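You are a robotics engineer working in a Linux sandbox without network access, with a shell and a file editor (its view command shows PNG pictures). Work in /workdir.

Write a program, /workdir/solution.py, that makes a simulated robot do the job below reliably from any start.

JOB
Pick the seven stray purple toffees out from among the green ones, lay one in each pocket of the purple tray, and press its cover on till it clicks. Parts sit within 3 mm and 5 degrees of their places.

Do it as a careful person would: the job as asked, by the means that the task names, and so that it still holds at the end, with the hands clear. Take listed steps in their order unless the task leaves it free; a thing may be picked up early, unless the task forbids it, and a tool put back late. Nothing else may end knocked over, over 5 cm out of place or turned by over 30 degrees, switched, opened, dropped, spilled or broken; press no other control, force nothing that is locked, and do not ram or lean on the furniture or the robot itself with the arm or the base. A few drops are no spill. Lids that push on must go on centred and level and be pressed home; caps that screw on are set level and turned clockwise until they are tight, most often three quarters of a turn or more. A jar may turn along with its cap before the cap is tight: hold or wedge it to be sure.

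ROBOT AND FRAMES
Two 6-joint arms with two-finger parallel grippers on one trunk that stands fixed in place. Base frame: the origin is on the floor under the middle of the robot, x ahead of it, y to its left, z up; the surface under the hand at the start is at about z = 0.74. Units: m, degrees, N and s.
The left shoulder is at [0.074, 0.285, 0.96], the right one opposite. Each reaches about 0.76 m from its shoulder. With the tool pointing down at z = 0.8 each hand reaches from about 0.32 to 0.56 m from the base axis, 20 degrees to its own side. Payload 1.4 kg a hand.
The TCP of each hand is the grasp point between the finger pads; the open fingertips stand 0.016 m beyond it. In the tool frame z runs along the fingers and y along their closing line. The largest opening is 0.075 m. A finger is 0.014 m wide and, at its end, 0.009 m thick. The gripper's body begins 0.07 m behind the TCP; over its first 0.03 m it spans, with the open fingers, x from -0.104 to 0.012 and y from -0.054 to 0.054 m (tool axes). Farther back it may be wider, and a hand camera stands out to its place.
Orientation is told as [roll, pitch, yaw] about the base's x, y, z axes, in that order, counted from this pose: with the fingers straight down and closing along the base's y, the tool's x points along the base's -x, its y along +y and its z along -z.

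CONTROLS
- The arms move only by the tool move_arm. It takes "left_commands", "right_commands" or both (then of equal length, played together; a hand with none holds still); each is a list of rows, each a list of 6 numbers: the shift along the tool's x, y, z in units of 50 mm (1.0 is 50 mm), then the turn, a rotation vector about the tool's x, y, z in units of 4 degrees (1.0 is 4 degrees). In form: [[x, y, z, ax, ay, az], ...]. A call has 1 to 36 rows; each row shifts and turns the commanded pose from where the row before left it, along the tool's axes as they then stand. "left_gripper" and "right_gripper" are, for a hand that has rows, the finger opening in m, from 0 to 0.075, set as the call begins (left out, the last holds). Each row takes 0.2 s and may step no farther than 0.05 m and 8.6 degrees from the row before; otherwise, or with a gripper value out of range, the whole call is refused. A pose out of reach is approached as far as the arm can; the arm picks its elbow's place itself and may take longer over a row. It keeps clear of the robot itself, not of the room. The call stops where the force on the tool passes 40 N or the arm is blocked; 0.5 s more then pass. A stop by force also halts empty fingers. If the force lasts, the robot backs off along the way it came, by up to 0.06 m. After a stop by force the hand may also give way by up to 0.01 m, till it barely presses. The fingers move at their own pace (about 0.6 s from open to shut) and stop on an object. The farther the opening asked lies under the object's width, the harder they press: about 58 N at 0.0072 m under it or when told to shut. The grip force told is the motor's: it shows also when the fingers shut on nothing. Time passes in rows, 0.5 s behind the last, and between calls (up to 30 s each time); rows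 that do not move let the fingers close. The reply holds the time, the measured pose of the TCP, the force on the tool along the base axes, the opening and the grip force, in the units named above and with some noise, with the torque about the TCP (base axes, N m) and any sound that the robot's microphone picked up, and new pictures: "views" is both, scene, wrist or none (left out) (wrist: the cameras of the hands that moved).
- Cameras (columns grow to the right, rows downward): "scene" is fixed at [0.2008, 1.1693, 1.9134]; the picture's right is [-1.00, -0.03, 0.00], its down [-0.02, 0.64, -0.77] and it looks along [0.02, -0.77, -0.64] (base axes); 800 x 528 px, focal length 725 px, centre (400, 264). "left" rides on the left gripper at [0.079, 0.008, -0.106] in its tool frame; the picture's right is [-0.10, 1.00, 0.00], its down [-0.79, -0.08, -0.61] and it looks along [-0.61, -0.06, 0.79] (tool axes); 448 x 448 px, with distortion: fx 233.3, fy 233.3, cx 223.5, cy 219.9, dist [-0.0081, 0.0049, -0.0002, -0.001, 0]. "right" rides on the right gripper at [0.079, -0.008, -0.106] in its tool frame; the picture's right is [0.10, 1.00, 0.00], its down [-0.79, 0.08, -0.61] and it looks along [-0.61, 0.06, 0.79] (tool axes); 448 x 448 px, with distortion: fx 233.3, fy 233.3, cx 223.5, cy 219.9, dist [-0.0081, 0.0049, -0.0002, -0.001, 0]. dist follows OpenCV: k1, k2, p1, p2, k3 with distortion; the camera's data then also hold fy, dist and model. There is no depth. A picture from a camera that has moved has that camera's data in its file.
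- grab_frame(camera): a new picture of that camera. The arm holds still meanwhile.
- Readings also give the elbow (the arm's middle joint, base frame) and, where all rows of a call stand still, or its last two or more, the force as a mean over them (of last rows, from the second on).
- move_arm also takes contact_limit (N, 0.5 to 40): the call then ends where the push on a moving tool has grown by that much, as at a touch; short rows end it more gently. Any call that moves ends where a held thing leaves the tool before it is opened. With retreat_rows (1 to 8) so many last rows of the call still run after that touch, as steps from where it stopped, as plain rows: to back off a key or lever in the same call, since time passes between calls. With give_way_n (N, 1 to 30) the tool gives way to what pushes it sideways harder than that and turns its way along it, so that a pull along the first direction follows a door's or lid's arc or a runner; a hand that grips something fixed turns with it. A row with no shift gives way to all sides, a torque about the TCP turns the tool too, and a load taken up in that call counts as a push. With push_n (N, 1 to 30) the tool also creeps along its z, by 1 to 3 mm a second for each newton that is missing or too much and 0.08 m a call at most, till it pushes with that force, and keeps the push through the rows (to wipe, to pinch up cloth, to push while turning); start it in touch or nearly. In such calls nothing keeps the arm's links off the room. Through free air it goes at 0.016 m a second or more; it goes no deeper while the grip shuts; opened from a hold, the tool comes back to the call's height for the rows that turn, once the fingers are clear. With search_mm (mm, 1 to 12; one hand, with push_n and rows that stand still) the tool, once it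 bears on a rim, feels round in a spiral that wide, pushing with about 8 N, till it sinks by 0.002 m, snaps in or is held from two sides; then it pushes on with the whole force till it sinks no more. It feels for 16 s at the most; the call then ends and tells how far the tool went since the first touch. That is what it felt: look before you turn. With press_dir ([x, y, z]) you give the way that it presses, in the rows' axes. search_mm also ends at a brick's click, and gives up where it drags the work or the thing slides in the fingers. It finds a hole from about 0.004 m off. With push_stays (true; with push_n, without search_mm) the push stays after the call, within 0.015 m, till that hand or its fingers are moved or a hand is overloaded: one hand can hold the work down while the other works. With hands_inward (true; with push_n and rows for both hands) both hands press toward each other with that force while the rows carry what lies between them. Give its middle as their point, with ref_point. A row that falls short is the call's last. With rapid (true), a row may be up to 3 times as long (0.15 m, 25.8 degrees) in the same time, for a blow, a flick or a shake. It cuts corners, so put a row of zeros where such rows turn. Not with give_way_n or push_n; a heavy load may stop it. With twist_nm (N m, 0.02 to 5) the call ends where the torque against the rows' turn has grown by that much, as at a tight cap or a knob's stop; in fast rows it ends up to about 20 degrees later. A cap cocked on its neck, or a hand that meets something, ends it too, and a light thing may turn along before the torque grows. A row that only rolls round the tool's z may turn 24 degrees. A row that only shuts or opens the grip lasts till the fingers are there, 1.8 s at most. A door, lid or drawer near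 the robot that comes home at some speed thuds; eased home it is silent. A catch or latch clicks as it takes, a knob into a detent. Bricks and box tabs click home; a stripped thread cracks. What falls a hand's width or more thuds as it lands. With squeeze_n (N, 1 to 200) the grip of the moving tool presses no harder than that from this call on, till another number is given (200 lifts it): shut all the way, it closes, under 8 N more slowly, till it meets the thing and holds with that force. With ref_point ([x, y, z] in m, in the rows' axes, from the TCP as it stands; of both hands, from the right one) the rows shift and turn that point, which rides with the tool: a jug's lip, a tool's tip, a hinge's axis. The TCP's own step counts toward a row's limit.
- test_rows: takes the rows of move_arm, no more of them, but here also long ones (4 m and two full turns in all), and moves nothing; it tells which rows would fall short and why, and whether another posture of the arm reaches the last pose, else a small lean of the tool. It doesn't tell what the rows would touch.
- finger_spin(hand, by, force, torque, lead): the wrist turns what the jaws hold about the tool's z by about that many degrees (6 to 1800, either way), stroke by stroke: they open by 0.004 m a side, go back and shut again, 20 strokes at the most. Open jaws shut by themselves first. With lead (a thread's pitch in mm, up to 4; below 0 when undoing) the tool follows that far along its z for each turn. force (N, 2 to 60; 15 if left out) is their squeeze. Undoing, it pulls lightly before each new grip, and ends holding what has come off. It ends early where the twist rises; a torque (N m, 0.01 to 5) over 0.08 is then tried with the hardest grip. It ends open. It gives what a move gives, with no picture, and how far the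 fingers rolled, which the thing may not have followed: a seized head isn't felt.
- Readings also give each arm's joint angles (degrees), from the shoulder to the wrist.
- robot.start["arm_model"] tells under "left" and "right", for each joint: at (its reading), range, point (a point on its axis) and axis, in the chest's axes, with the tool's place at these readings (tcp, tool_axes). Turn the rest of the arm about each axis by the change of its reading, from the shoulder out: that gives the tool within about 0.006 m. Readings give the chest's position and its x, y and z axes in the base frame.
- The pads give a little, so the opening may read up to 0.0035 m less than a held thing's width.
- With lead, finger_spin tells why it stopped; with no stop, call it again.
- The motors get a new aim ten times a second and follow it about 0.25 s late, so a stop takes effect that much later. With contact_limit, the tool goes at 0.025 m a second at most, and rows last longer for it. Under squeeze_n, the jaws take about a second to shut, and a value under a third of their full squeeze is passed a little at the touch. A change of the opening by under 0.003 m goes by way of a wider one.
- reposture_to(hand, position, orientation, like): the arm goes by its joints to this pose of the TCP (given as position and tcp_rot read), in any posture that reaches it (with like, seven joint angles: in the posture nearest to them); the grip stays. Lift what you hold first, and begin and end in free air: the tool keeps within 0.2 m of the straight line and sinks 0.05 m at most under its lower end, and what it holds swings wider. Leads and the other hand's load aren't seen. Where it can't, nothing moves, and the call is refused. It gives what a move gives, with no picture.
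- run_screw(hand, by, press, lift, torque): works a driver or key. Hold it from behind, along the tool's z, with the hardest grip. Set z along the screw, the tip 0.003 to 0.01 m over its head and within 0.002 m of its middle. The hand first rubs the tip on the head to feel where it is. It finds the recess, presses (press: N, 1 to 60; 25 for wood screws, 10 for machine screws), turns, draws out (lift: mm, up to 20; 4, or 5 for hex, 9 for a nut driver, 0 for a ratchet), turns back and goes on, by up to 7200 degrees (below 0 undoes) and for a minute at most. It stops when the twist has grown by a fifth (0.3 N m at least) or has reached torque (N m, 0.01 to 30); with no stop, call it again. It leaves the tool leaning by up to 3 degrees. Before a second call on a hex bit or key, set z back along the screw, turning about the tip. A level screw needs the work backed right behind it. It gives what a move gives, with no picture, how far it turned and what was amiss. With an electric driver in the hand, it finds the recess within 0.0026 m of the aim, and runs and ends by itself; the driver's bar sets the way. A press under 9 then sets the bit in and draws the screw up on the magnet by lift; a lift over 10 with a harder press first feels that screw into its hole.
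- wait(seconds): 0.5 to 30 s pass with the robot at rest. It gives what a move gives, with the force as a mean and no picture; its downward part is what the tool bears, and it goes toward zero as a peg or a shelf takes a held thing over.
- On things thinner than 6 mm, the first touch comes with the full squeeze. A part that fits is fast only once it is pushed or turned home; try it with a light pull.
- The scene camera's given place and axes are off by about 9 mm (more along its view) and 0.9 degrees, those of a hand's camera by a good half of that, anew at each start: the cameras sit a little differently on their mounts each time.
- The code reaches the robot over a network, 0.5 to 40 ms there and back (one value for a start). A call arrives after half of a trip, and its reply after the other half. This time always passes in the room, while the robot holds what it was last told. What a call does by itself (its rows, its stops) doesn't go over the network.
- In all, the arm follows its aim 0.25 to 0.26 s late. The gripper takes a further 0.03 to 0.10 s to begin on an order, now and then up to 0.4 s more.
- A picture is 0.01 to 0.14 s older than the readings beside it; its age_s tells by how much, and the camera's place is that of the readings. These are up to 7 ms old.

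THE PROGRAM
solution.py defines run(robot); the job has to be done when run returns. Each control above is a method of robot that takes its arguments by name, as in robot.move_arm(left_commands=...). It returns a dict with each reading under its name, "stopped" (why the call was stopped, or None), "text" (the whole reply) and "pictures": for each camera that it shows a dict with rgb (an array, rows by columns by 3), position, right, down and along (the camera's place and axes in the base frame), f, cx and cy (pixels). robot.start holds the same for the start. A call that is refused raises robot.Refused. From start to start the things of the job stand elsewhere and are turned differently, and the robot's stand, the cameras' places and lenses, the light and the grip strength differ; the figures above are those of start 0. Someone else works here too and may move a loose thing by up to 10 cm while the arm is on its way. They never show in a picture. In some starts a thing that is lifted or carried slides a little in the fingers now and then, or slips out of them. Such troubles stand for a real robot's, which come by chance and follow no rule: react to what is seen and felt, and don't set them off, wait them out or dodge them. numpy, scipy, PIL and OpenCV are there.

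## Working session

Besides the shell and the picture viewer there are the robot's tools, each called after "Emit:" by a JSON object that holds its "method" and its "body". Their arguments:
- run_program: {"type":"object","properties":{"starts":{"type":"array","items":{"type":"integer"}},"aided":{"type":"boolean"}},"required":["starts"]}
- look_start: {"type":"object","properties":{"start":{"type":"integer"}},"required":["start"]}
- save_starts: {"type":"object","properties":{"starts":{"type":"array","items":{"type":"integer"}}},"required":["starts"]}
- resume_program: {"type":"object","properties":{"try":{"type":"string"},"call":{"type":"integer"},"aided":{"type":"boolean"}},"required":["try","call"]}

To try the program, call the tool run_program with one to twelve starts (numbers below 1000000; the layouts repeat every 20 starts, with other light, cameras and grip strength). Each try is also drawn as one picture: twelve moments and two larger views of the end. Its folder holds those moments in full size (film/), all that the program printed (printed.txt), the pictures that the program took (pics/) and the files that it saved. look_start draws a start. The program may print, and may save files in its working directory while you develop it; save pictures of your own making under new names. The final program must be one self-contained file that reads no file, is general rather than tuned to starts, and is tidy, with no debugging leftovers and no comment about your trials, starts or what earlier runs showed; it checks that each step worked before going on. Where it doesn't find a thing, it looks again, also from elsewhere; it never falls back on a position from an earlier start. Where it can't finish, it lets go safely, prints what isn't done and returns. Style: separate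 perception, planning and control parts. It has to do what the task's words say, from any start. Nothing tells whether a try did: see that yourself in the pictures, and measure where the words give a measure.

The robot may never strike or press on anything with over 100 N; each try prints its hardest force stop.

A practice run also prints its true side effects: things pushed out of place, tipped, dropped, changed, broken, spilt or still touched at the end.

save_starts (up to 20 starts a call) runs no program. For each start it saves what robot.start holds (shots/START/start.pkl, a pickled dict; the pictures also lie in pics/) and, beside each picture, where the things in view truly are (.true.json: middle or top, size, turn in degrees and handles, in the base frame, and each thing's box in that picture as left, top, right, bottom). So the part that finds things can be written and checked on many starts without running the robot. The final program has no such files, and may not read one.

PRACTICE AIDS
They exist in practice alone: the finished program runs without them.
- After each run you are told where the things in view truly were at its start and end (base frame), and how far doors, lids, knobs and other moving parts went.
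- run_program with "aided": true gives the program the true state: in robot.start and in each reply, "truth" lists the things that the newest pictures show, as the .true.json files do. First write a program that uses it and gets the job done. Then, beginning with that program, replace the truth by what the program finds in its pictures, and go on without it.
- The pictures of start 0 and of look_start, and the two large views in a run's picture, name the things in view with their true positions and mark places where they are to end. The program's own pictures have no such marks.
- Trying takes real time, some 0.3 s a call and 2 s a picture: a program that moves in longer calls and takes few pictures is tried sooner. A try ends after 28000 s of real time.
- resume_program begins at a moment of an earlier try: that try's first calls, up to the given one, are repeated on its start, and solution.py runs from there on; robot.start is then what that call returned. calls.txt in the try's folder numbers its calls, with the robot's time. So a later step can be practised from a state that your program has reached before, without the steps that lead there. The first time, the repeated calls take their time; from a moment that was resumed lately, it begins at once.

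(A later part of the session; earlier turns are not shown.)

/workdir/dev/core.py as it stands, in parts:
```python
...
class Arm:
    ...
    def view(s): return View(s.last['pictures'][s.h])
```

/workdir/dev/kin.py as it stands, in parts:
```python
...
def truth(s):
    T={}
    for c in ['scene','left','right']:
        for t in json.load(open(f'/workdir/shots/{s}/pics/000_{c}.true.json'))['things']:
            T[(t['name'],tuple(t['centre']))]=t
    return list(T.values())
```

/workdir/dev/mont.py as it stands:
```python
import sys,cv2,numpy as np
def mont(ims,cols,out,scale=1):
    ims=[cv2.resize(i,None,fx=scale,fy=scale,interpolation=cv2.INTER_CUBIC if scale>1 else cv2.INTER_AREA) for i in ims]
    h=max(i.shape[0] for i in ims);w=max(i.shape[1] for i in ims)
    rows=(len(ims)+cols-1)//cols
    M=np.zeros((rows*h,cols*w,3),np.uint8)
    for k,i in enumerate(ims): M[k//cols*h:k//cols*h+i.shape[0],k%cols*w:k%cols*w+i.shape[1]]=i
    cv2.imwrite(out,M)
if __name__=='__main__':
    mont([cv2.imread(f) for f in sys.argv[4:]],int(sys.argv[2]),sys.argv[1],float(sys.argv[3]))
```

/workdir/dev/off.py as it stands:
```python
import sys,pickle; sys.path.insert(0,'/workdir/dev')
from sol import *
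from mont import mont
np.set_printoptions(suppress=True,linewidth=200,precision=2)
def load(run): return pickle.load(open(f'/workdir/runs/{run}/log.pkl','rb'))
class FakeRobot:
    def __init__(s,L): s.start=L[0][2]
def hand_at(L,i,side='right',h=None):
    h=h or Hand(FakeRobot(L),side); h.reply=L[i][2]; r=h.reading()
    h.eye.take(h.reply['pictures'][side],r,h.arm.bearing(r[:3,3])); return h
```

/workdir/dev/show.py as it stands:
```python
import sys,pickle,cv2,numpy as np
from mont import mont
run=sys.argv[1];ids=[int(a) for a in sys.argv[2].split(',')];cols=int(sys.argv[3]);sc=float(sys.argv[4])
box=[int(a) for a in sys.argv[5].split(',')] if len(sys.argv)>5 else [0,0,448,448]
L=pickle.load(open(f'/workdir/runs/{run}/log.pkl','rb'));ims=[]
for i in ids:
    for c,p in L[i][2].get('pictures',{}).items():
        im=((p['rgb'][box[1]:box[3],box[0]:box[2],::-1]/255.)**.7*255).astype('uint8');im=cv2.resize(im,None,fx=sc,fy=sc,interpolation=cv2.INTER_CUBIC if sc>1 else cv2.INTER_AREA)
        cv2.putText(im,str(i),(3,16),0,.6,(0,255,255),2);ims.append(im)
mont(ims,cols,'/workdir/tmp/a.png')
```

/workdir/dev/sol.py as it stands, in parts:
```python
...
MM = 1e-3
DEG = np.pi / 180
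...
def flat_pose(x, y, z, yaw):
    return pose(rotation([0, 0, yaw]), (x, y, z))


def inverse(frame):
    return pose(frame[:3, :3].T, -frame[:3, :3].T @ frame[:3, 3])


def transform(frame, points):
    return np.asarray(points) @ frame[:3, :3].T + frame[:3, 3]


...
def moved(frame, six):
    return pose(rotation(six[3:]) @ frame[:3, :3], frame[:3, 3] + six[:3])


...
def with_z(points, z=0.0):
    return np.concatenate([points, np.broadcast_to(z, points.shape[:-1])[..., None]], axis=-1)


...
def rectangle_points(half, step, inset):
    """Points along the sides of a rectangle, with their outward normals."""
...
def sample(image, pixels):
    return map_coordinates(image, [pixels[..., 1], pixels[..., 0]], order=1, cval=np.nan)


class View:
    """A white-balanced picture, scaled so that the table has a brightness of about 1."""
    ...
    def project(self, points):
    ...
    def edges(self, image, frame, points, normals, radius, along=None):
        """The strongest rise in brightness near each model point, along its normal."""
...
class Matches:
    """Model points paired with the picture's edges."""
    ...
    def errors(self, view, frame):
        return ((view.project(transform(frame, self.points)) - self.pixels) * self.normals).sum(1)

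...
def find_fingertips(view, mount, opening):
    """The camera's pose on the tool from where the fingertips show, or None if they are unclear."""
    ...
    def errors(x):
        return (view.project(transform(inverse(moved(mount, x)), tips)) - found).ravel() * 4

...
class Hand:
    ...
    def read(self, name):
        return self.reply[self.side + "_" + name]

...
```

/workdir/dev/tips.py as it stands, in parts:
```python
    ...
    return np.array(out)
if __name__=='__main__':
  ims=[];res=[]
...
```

Emit:
{"method": "run_program", "body": {"starts": [3]}}

```text
start 3: the program ran to its end; ended at 477 s after 604 calls; force stops 0; side effects: none; picture: runs/014_start3/film.png
truly, at the start (base frame, m): tasting tray middle [0.241, -0.348, 0.747], turned -88.0 degrees; purple toffee middle [0.252, 0.051, 0.752], turned 175.0 degrees; purple toffee middle [0.255, -0.096, 0.752], turned 171.0 degrees; purple toffee middle [0.344, 0.096, 0.752], turned -8.0 degrees; purple toffee middle [0.334, -0.004, 0.752], turned 137.0 degrees; purple toffee middle [0.346, -0.141, 0.752], turned -80.0 degrees; purple toffee middle [0.413, 0.055, 0.752], turned 12.0 degrees; purple toffee middle [0.435, -0.057, 0.752], turned -174.0 degrees; tray cover middle [0.511, -0.36, 0.765], turned 128.0 degrees; green toffee middle [0.273, -0.049, 0.752], turned -103.0 degrees; green toffee middle [0.256, 0.0, 0.752], turned 80.0 degrees; green toffee middle [0.346, -0.088, 0.752], turned -84.0 degrees; green toffee middle [0.356, -0.052, 0.752], turned 96.0 degrees; low sweet bin middle [0.344, -0.024, 0.765], turned -87.0 degrees; green toffee middle [0.267, -0.159, 0.752], turned 102.0 degrees; green toffee middle [0.327, 0.048, 0.752], turned -93.0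 degrees
truly, at the end (base frame, m): tasting tray middle [0.241, -0.348, 0.747], turned -88.0 degrees; purple toffee middle [0.252, 0.051, 0.752], turned 175.0 degrees; purple toffee middle [0.255, -0.096, 0.752], turned 171.0 degrees; purple toffee middle [0.344, 0.096, 0.752], turned -8.0 degrees; purple toffee middle [0.334, -0.004, 0.752], turned 137.0 degrees; purple toffee middle [0.346, -0.141, 0.752], turned -80.0 degrees; purple toffee middle [0.413, 0.055, 0.752], turned 12.0 degrees; purple toffee middle [0.435, -0.057, 0.752], turned -174.0 degrees; tray cover middle [0.511, -0.36, 0.765], turned 128.0 degrees; green toffee middle [0.433, -0.154, 0.752], turned -91.0 degrees; green toffee middle [0.436, -0.114, 0.752], turned 101.0 degrees; green toffee middle [0.267, -0.159, 0.752], turned 102.0 degrees; green toffee middle [0.346, -0.088, 0.752], turned -84.0 degrees; green toffee middle [0.356, -0.051, 0.752], turned 96.0 degrees; low sweet bin middle [0.344, -0.024, 0.765], turned -87.0 degrees; green toffee middle [0.273, -0.049, 0.752], turned -103.0 degrees
side 4 d 11.9 z 796.4 [0.5, 0.2, 5.3]
side 7 d 15.2 z 796.0 [-0.7, 0.5, 3.1]
side 10 d 18.9 z 796.2 [-0.4, 0.5, 4.3]
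side 13 d 20.9 z 784.5 [1.6, 0.7, 5.3]
side 16 d 25.4 z 769.1 [0.3, 1.0, 4.1]
side 19 d 27.5 z 766.8 [-1.0, 0.6, 3.9]
side 22 d 29.8 z 766.7 [-0.4, -0.1, 4.4]
side 25 d 33.2 z 760.1 [0.0, -0.3, 1.3]
side 28 d 36.1 z 763.3 [0.2, -0.2, 1.2]
side 31 d 40.3 z 760.4 [-3.9, -0.4, 1.3]
side 34 d 42.4 z 760.8 [0.0, 0.4, 0.9]
side 37 d 46.8 z 761.1 [-2.8, 0.6, 2.0]
side 40 d 48.8 z 761.8 [-0.7, -0.9, 1.2]
side 43 d 51.0 z 759.6 [0.9, -0.2, 0.3]
side 46 d 54.3 z 762.9 [-2.1, -0.7, 1.7]
side 49 d 56.2 z 759.5 [-1.9, -0.1, 0.9]
back 0 d 5.6 z 792.8 [-0.8, 0.7, 5.6]
back 6 d 13.5 z 792.9 [-0.5, 0.4, 5.8]
back 12 d 20.5 z 780.6 [-1.0, -0.3, 4.3]
back 18 d 26.3 z 780.5 [-2.4, -0.5, 4.5]
back 24 d 31.6 z 781.0 [-0.6, -0.7, 2.3]
back 30 d 37.8 z 780.6 [-0.7, -0.2, 4.3]
back 36 d 44.1 z 763.3 [0.6, -0.4, 0.1]
back 42 d 50.5 z 763.2 [-2.3, -0.1, 2.2]
back 48 d 54.9 z 762.9 [-1.1, 0.4, 0.8]
back 54 d 61.8 z 763.1 [0.3, 0.6, 0.5]
back 60 d 66.9 z 762.4 [0.3, -0.3, 2.0]
back 66 d 74.0 z 762.9 [-0.9, -0.9, -0.5]
front 0 d 7.8 z 793.7 [-1.1, -0.1, 3.3]
front 5 d 12.4 z 793.7 [-1.9, -1.0, 6.0]
front 10 d 17.8 z 763.0 [3.1, 0.8, 0.2]
front 15 d 23.4 z 761.8 [0.3, -0.7, 0.0]
front 20 d 28.1 z 762.0 [0.6, 1.0, 0.4]
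front 25 d 31.8 z 760.7 [1.3, 0.2, 2.9]
front 30 d 37.4 z 762.1 [2.4, -0.3, 0.2]
front 35 d 43.7 z 762.4 [0.2, -0.2, 0.3]
```

```bash
cd /workdir
cd dev && python3 - <<'EOF'
from off import *
from kin import truth
import json
for s in range(20):
    T=truth(s);b=[t for t in T if 'bin' in t['name']]
    if not b: print(s,'no bin',sorted(set(t['name'] for t in T)));continue
    b=b[0];B=flat_pose(*b['centre'],b['yaw']*DEG)
    out=[]
    for t in T:
        if t['name']=='purple toffee':
            F=inverse(B)@flat_pose(*t['centre'],t['yaw']*DEG)
            d=[]
            for sg in(-1,1):
                u=F[:2,0]*sg;d.append(min((np.array([.16,.135])-np.sign(u)*F[:2,3])/np.maximum(np.abs(u),1e-6)))
            out.append(int(min(d)/MM))
    print(s,b['centre'],b['yaw'],b['size'],sorted(out),[t['size'] for t in T if 'green' in t['name']][0])
EOF
python3 show.py 013_start3 6,7,24,43,58,73 3 1.15
```

```text
0 [0.303, 0.051, 0.765] -78.0 [0.32, 0.27, 0.05] [42, 42, 46, 48, 61, 130, 181] [0.03, 0.077, 0.016]
1 no bin ['green toffee', 'lollipop sign', 'parts holder', 'purple toffee', 'stand base', 'stand post', 'stand shelf', 'tasting tray', 'tray cover']
2 no bin ['green toffee', 'lollipop sign', 'parts holder', 'purple toffee', 'stand base', 'stand post', 'stand shelf', 'tasting tray', 'tray cover']
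3 [0.344, -0.024, 0.765] -87.0 [0.32, 0.27, 0.05] [43, 43, 45, 47, 62, 131, 181] [0.03, 0.077, 0.016]
4 [0.324, 0.054, 0.765] -90.0 [0.32, 0.27, 0.05] [41, 43, 46, 47, 62, 130, 181] [0.03, 0.077, 0.016]
5 [0.324, 0.069, 0.765] -86.0 [0.32, 0.27, 0.05] [42, 43, 46, 47, 62, 131, 180] [0.03, 0.077, 0.016]
6 no bin ['green toffee', 'lollipop sign', 'parts holder', 'purple toffee', 'stand base', 'stand post', 'stand shelf', 'tasting tray', 'tray cover']
7 no bin ['green toffee', 'purple toffee', 'stand post', 'tasting tray', 'tray cover']
8 [0.39, 0.025, 0.765] -90.0 [0.32, 0.27, 0.05] [42, 43, 46, 48, 61, 130, 182] [0.03, 0.077, 0.016]
9 no bin ['green toffee', 'lollipop sign', 'parts holder', 'purple toffee', 'stand base', 'stand post', 'stand shelf', 'tasting tray', 'tray cover']
10 [0.344, 0.039, 0.765] -84.0 [0.32, 0.27, 0.05] [43, 43, 45, 47, 62, 130, 181] [0.03, 0.077, 0.016]
11 no bin ['green toffee', 'lollipop sign', 'parts holder', 'purple toffee', 'stand post', 'tasting tray', 'tray cover']
12 [0.319, 0.064, 0.765] -92.0 [0.32, 0.27, 0.05] [43, 43, 45, 46, 63, 132, 180] [0.03, 0.077, 0.016]
13 [0.282, 0.052, 0.765] -85.0 [0.32, 0.27, 0.05] [42, 43, 46, 48, 61, 130, 182] [0.03, 0.077, 0.016]
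14 [0.329, 0.017, 0.765] -90.0 [0.32, 0.27, 0.05] [41, 43, 47, 47, 62, 130, 181] [0.03, 0.077, 0.016]
15 [0.347, 0.051, 0.765] -86.0 [0.32, 0.27, 0.05] [42, 43, 46, 47, 62, 131, 180] [0.03, 0.077, 0.016]
16 [0.309, 0.025, 0.765] -87.0 [0.32, 0.27, 0.05] [43, 43, 45, 47, 62, 131, 181] [0.03, 0.077, 0.016]
17 [0.297, 0.039, 0.765] -87.0 [0.32, 0.27, 0.05] [42, 43, 45, 47, 62, 132, 181] [0.03, 0.077, 0.016]
18 [0.368, 0.072, 0.765] -93.0 [0.32, 0.27, 0.05] [42, 43, 45, 47, 63, 132, 181] [0.03, 0.077, 0.016]
19 no bin ['green toffee', 'lollipop sign', 'parts holder', 'purple toffee', 'stand base', 'stand post', 'stand shelf', 'tasting tray', 'tray cover']
```

View /workdir/tmp/a.png

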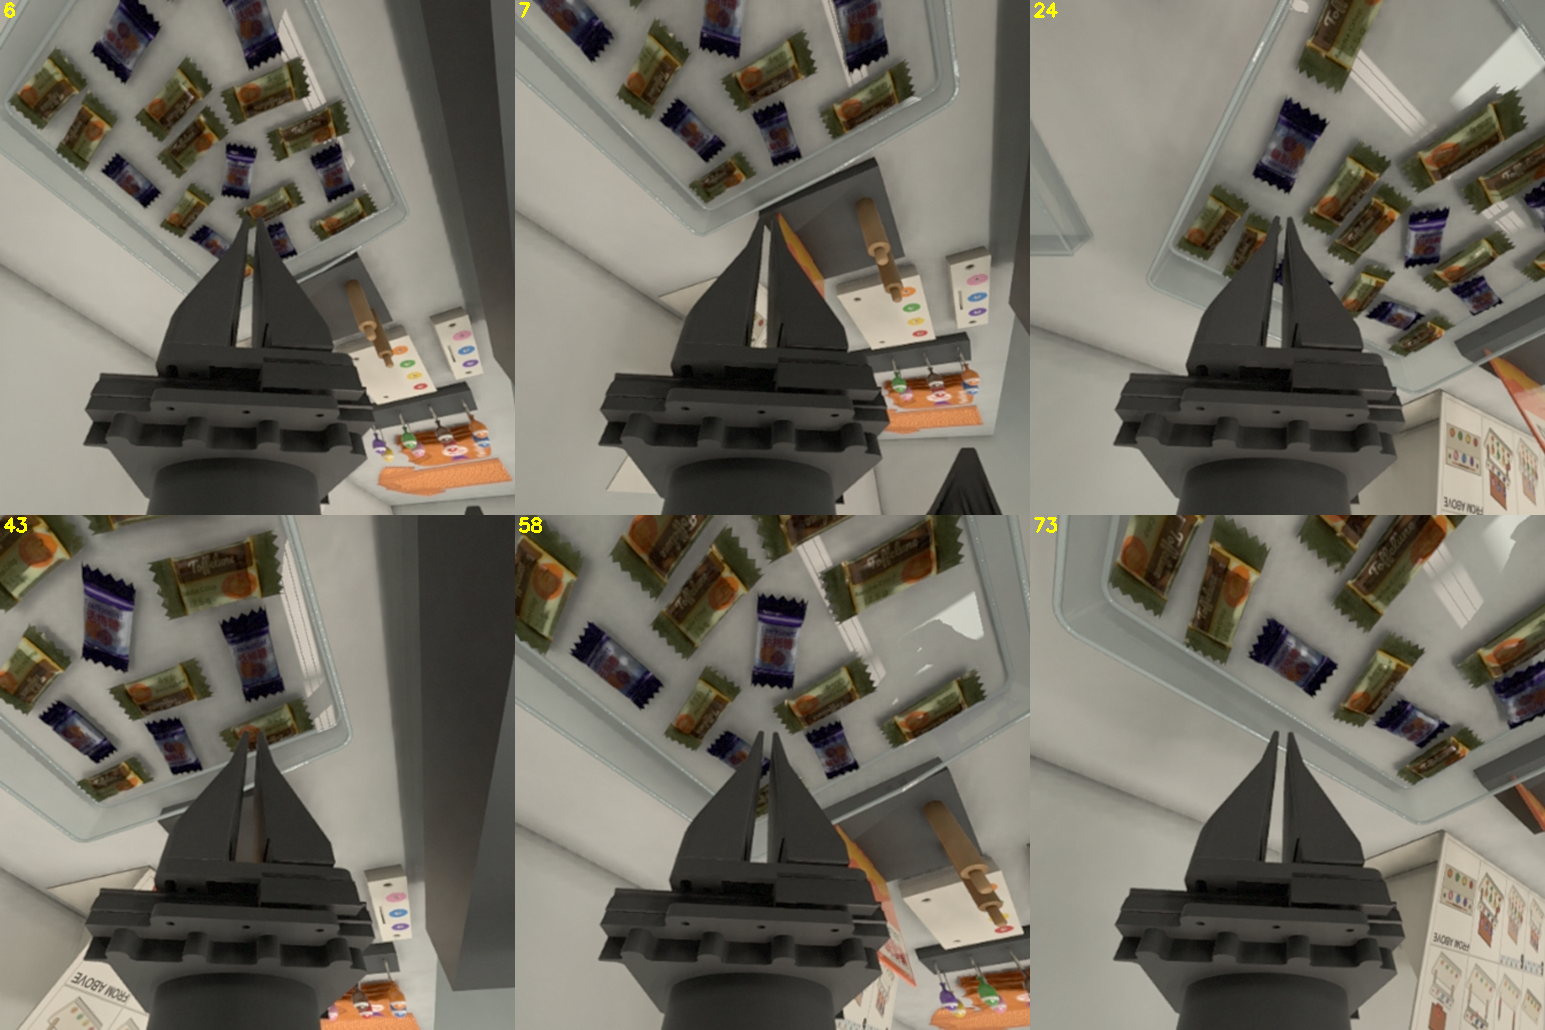

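```bash
cd /workdir/dev && cat > an16.py <<'EOF'
from off import *
ims=[]
for run,ids in (('013_start3',(6,43,73,74)),('012_start5',(27,29,30,31)),('012_start16',(21,23,24,25))):
    L=load(run)
    for i in ids:
        v=View(L[i][2]['pictures']['right']);s=cv2.GaussianBlur(v.rgb,(0,0),1.2)
        c=(np.minimum(s[...,1],s[...,2])-s[...,0])/(s.mean(2)+.1)
        ims.append(cv2.resize(cv2.applyColorMap(np.clip(128+c*1000,0,255).astype('uint8'),cv2.COLORMAP_TURBO),None,fx=.8,fy=.8))
mont(ims,4,'/workdir/tmp/a.png')
EOF
python3 an16.py
```

```text
(no output)
```

View /workdir/tmp/a.png

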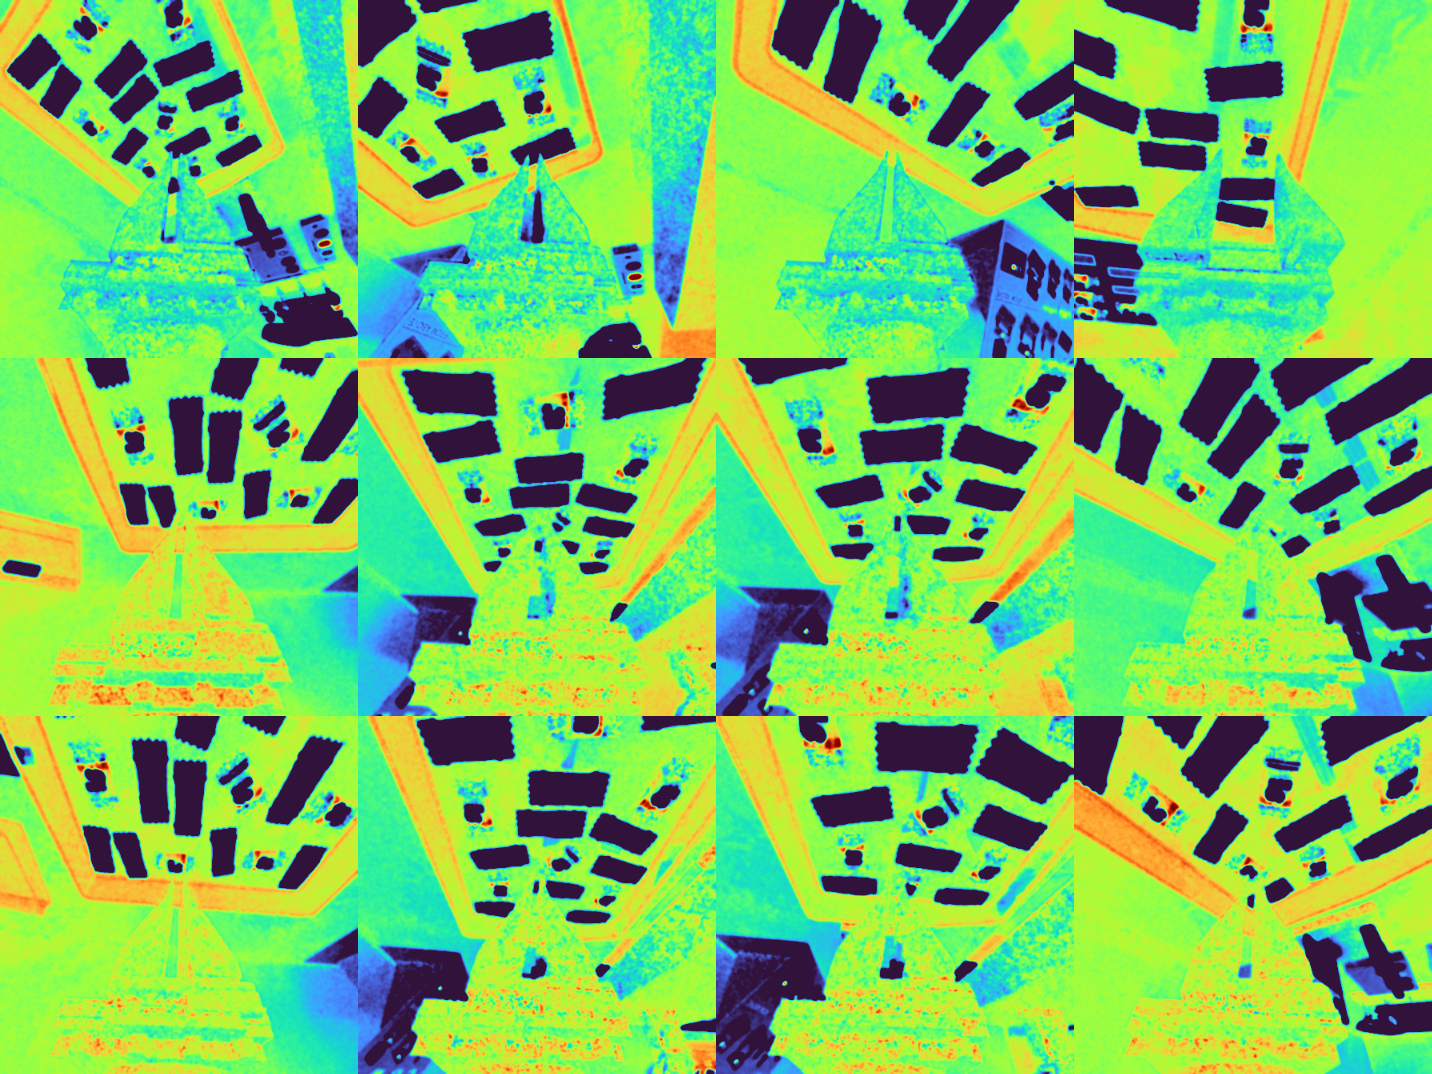

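```bash
cd /workdir/dev && cat > an17.py <<'EOF'
from off import *
from kin import truth
D=pickle.load(open('/workdir/tmp/err.pkl','rb'));ims=[]
for s in (3,5,16):
    L=load(f'012_start{s}');h=hand_at(L,2);e=h.eye;e.mount=find_fingertips(e.view,e.mount,h.read('width'))
    b=[t for t in truth(s) if 'bin' in t['name']][0];B=flat_pose(*b['centre'][:2],.74,b['yaw']*DEG)
    for i,r,g,q,J,n in [r for r in D[s] if r[5]>=4][:2]:
        hand_at(L,i,h=h);C=moved(r,g)@e.mount;v=e.view;eye=(inverse(B)@C)[:3,3];print(s,i,eye)
        row=[]
        for out in np.array([(1,0),(-1,0),(0,1),(0,-1.)]):
            al=np.array([-out[1],out[0]]);H=np.array([.16,.135]);n=np.abs(al)@H-.03
            t,u=np.meshgrid(np.linspace(-n,n,90),np.arange(-50,25,.25)*MM)
            P=with_z(out*H+t[...,None]*al+u[...,None]*out,.05)
            px=v.project(transform(inverse(C)@B,P)).astype(np.float32)
            im=(np.clip(cv2.remap(v.rgb,px,None,cv2.INTER_CUBIC)*1.6-.75,0,1)*255).astype('uint8')[...,::-1].copy()
            d=np.abs(out)@H-out@eye[:2]; fl=-d*(.05/eye[2]);fl4=-(d)*(.046/(eye[2]-.004))
            im[200,:8]=(0,0,255);k=int(200+fl/MM*4)
            if 0<=k<300: im[k,:8]=(0,255,0)
            for m in range(0,300,20): im[m,-4:]=(255,0,0)
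            row.append(im)
        ims.append(np.hstack(row))
mont([cv2.resize(i,None,fx=1.4,fy=1.4) for i in ims],3,'/workdir/tmp/a.png')
EOF
python3 an17.py
```

```text
3 21 [-0.03 -0.11  0.22]
3 22 [ 0.03 -0.07  0.22]
5 27 [ 0.07 -0.08  0.2 ]
5 28 [ 0.13 -0.06  0.2 ]
16 21 [ 0.04 -0.07  0.21]
16 22 [ 0.1  -0.04  0.21]
```

View /workdir/tmp/a.png

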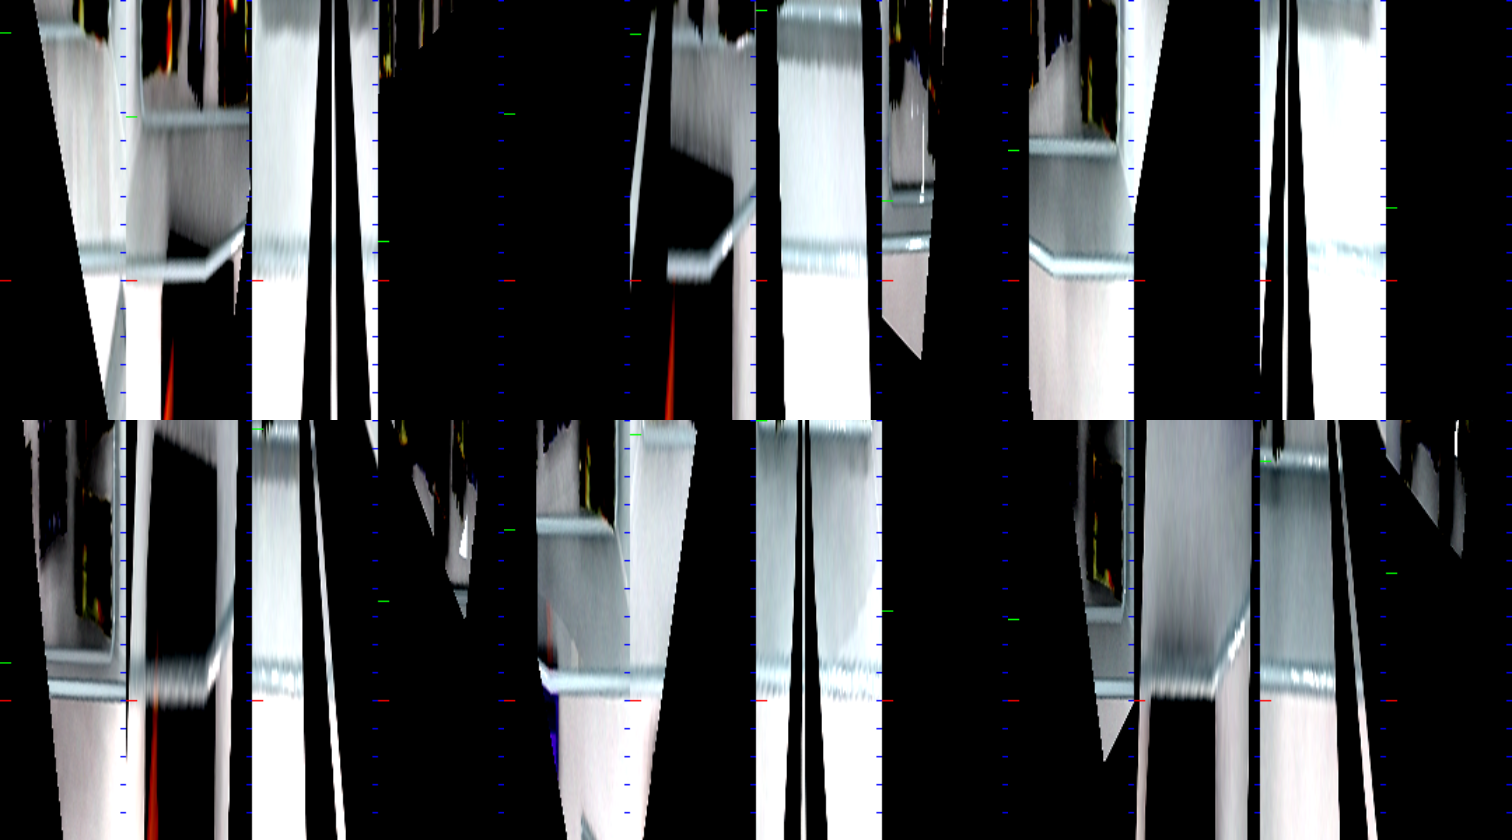

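```bash
cd /workdir/dev && cat > an18.py <<'EOF'
from off import *
from kin import truth
import time
BIN_HALF=np.array([160,135])*MM
BIN_RIM,BIN_OUT=rectangle_points(BIN_HALF,8*MM,15*MM)
def rim_h(y,front=28,knee=-29): return np.interp(y,(-135*MM,knee*MM),(front*MM,50*MM))
def tint(v): return v.soft[...,1:].min(2)-v.soft[...,0]
def mk(front,knee,inset,ch):
  def match_bin(view,frame,radius):
    inside=BIN_OUT@inverse(frame)[:2,3]<np.abs(BIN_OUT)@BIN_HALF
    P=with_z(BIN_RIM-BIN_OUT*inset*MM,rim_h(BIN_RIM[:,1],front,knee)*inside)
    T=tint(view)
    px,n,rise=view.edges(-T if ch=='t' else view.red,frame,P,with_z(BIN_OUT),radius)
    i,o=px-2.5*n,px+2.5*n
    good=(rise>(.01 if ch=='t' else .03))&(sample(T,i)-sample(T,o)>.015)&(sample(view.green,i)>.45)&(sample(view.green,o)>.45)&(sample(T,o)>-.06)
    return Matches((P,px,n,good))
  return match_bin
if __name__=='__main__':
  D=pickle.load(open('/workdir/tmp/err.pkl','rb'))
  for s in (3,5,16):
    L=load(f'012_start{s}');h=hand_at(L,2);e=h.eye;e.mount=find_fingertips(e.view,e.mount,h.read('width'))
    b=[t for t in truth(s) if 'bin' in t['name']][0];B=flat_pose(*b['centre'][:2],.74,b['yaw']*DEG)
    for i,r,g,q,J,n in [r for r in D[s] if r[5]>=4]:
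        hand_at(L,i,h=h);C=moved(r,g)@e.mount;v=e.view;F=inverse(C)@B
        for ch in 'tr':
            m=mk(28,-29,0,ch)(v,F,7);er=m.errors(v,F);P=m.points
            sel=[(P[:,1]>.13),(P[:,1]<-.13),(P[:,0]>.15)&(P[:,1]>-.03),(P[:,0]>.15)&(P[:,1]<-.05),(P[:,0]<-.15)&(P[:,1]>-.03),(P[:,0]<-.15)&(P[:,1]<-.05)]
            print(s,i,ch,' '.join('%2d %5.1f±%.1f |'%(k.sum(),np.median(er[k]),er[k].std()) if k.sum()>2 else '             |' for k in sel))
EOF
python3 an18.py
```

```text
3 21 t 24   0.1±0.2 |              | 10   1.1±0.2 |              | 10  -0.5±0.1 |              |
3 21 r 23   0.2±0.3 |              | 10   0.7±0.2 |              |  9  -0.4±1.2 |              |
3 22 t 22   0.6±0.4 | 13  -3.9±0.3 |              |              |              |  7  -3.2±1.0 |
3 22 r 21   0.3±0.8 |              |              |              |              |  6  -2.7±1.6 |
3 23 t 17   0.5±0.6 | 23  -4.0±0.2 |              |              |  8  -0.3±0.1 |  8  -2.9±0.9 |
3 23 r 12  -0.4±1.2 |  7  -1.4±0.2 |              |              |  7   0.2±0.3 |  8  -1.7±0.8 |
5 27 t 27   0.1±0.4 |              | 19   0.3±0.3 |              |              |              |
5 27 r 27   0.4±0.8 |              |  5  -0.2±0.1 |              |              |              |
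5 28 t 18   0.4±0.4 |              | 18   0.1±0.6 |              |  4  -0.4±0.6 |  3  -1.7±0.5 |
5 28 r 17   0.3±1.0 |              |  8  -0.7±0.6 |              |              |  3  -1.0±0.8 |
5 29 t 23   0.7±0.8 |  8  -5.6±1.1 |              |              |              |  4  -3.1±0.3 |
5 29 r 23   0.3±0.8 |  3  -3.0±0.6 |              |              |              |  4  -2.7±0.2 |
5 30 t 21   0.4±1.1 |              |              |              |              |  8  -3.2±0.9 |
5 30 r 21   0.4±1.1 |              |              |              |              |  7  -2.3±0.9 |
5 31 t 21   0.8±0.7 |              |              |              |              |  3  -1.6±0.2 |
5 31 r 19   0.9±1.0 |              |              |              |              |  3   0.3±0.6 |
16 21 t 30   0.4±0.7 |              | 17   1.0±0.4 |              |  8   0.6±0.2 |              |
16 21 r 29   0.4±1.4 |              |  5   0.3±0.0 |              |  8   2.6±0.8 |              |
16 22 t 24   0.7±0.7 |              |  6   1.1±0.2 |              |  3   0.1±0.1 |  5  -1.0±1.3 |
16 22 r 20   1.1±1.2 |              |  6   0.5±0.1 |              |  3   1.2±0.3 |  5  -0.7±0.8 |
16 23 t 26   0.5±0.6 |  4  -2.9±3.8 |              |              |  3   0.3±0.1 |  7  -3.1±1.2 |
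16 23 r 19   0.3±0.6 |              |              |              |  3   1.1±0.2 |  3  -0.7±0.2 |
16 24 t 19   0.6±1.0 |              |              |              |  3   0.1±1.0 |  7  -1.8±1.1 |
16 24 r 16   0.6±1.1 |              |              |              |  5   1.9±0.4 |  6  -0.2±0.6 |
16 25 t 21   0.5±0.6 |              |              |              | 13   0.5±0.2 |  4  -1.8±0.4 |
16 25 r 11   0.4±1.2 |              |              |              | 13   2.4±0.1 |              |
```

```bash
cd /workdir/dev && cat > an19.py <<'EOF'
from an18 import *
from scipy.optimize import minimize
D=pickle.load(open('/workdir/tmp/err.pkl','rb'));V=[]
for s in (3,5,16):
    L=load(f'012_start{s}');h=hand_at(L,2);e=h.eye;e.mount=find_fingertips(e.view,e.mount,h.read('width'))
    b=[t for t in truth(s) if 'bin' in t['name']][0];B=flat_pose(*b['centre'][:2],.74,b['yaw']*DEG)
    for i,r,g,q,J,n in [r for r in D[s] if r[5]>=4]:
        hand_at(L,i,h=h);V.append((e.view,inverse(moved(r,g)@e.mount)@B))
for front in (14,16,18,20,22,25):
    o=[]
    for knee in (-45,-36,-27,-18,-9):
        er=np.concatenate([ (lambda m:m.errors(v,F)[m.points[:,1]<-.01])(mk(front,knee,0,'t')(v,F,6)) for v,F in V]);o.append('%3d/%3d'%((np.abs(er-.4)<1).sum(),len(er)))
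    print(front,o)
ims=[]
for v,F in V[1:3]+V[5:6]:
    im=(np.clip(v.rgb*1.3-.35,0,1)*255).astype('uint8')[...,::-1].copy();im=cv2.resize(im,None,fx=2,fy=2,interpolation=cv2.INTER_CUBIC)
    for z in (rim_h(BIN_RIM[:,1],20,-27),0):
      for p in v.project(transform(F,with_z(BIN_RIM,z))): cv2.circle(im,tuple(int(a) for a in p*2+.5),1,(0,0,255),-1)
    ims.append(im[:600])
mont(ims[:2],2,'/workdir/tmp/a.png')
EOF
python3 an19.py
```

```text
14 [' 14/ 94', ' 16/ 90', ' 10/ 75', '  4/ 63', '  2/ 56']
16 [' 19/ 90', ' 20/ 82', ' 14/ 73', '  7/ 58', '  6/ 48']
18 [' 17/ 76', ' 19/ 72', ' 12/ 62', '  6/ 49', '  3/ 36']
20 [' 20/ 80', ' 19/ 72', ' 12/ 69', '  7/ 56', '  4/ 40']
22 [' 22/ 81', ' 19/ 80', ' 11/ 70', '  7/ 66', '  3/ 51']
25 [' 22/115', ' 22/115', ' 15/115', '  8/112', '  3/105']
```

View /workdir/tmp/a.png

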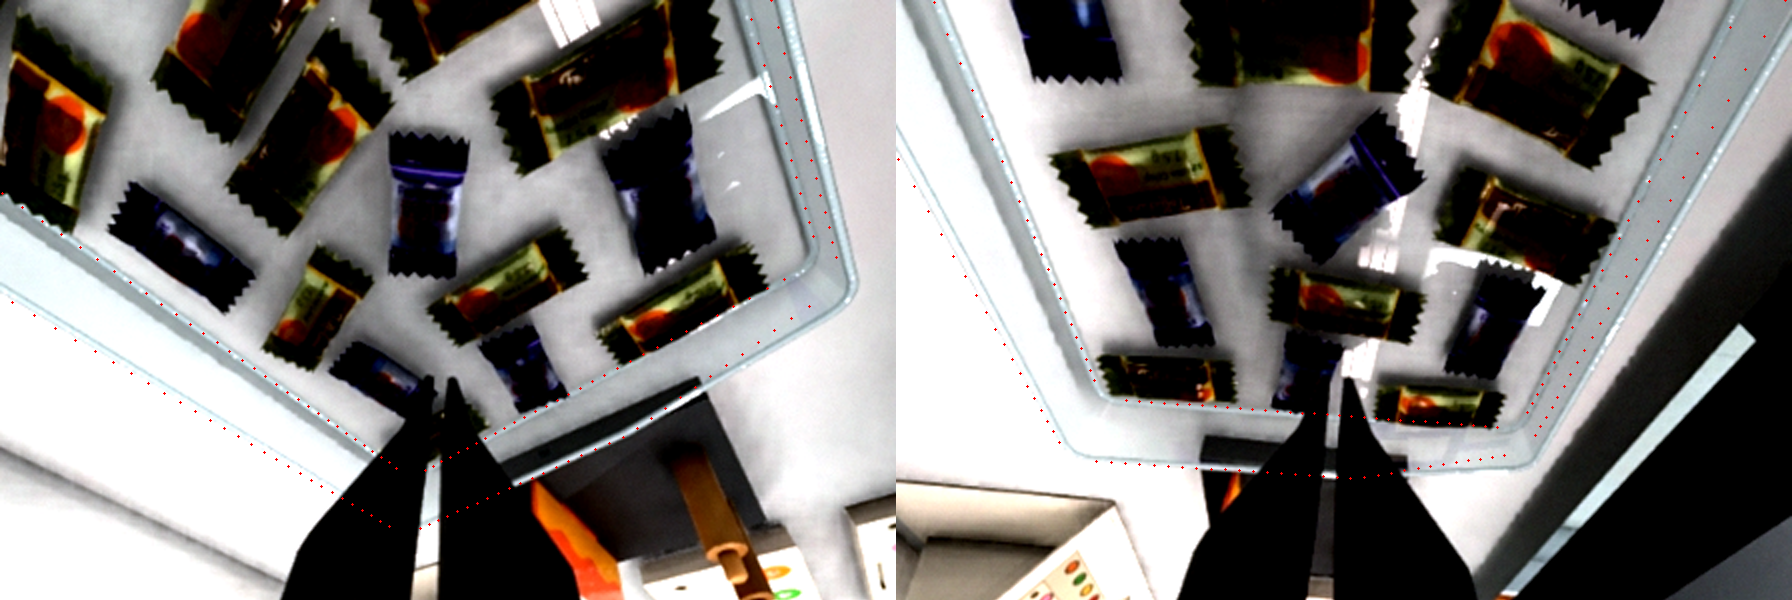

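```bash
cd /workdir/dev && sed -i 's/for front in (14,16,18,20,22,25)/for front in (30,32,34,35,36,38,40)/; s/for knee in (-45,-36,-27,-18,-9)/for knee in (-65,-55,-47,-40,-30)/' an19.py && python3 an19.py
```

```text
30 [' 22/122', ' 23/125', ' 26/125', ' 35/126', ' 25/127']
32 [' 33/121', ' 38/125', ' 40/125', ' 47/125', ' 49/127']
34 [' 56/118', ' 64/122', ' 74/122', ' 82/122', ' 99/124']
35 [' 50/117', ' 61/122', ' 75/122', ' 80/122', '102/123']
36 [' 33/116', ' 38/120', ' 46/121', ' 60/121', ' 81/122']
38 [' 11/113', ' 11/118', ' 11/119', ' 17/119', ' 40/120']
40 ['  8/106', '  9/113', '  9/113', '  9/114', ' 17/114']
```

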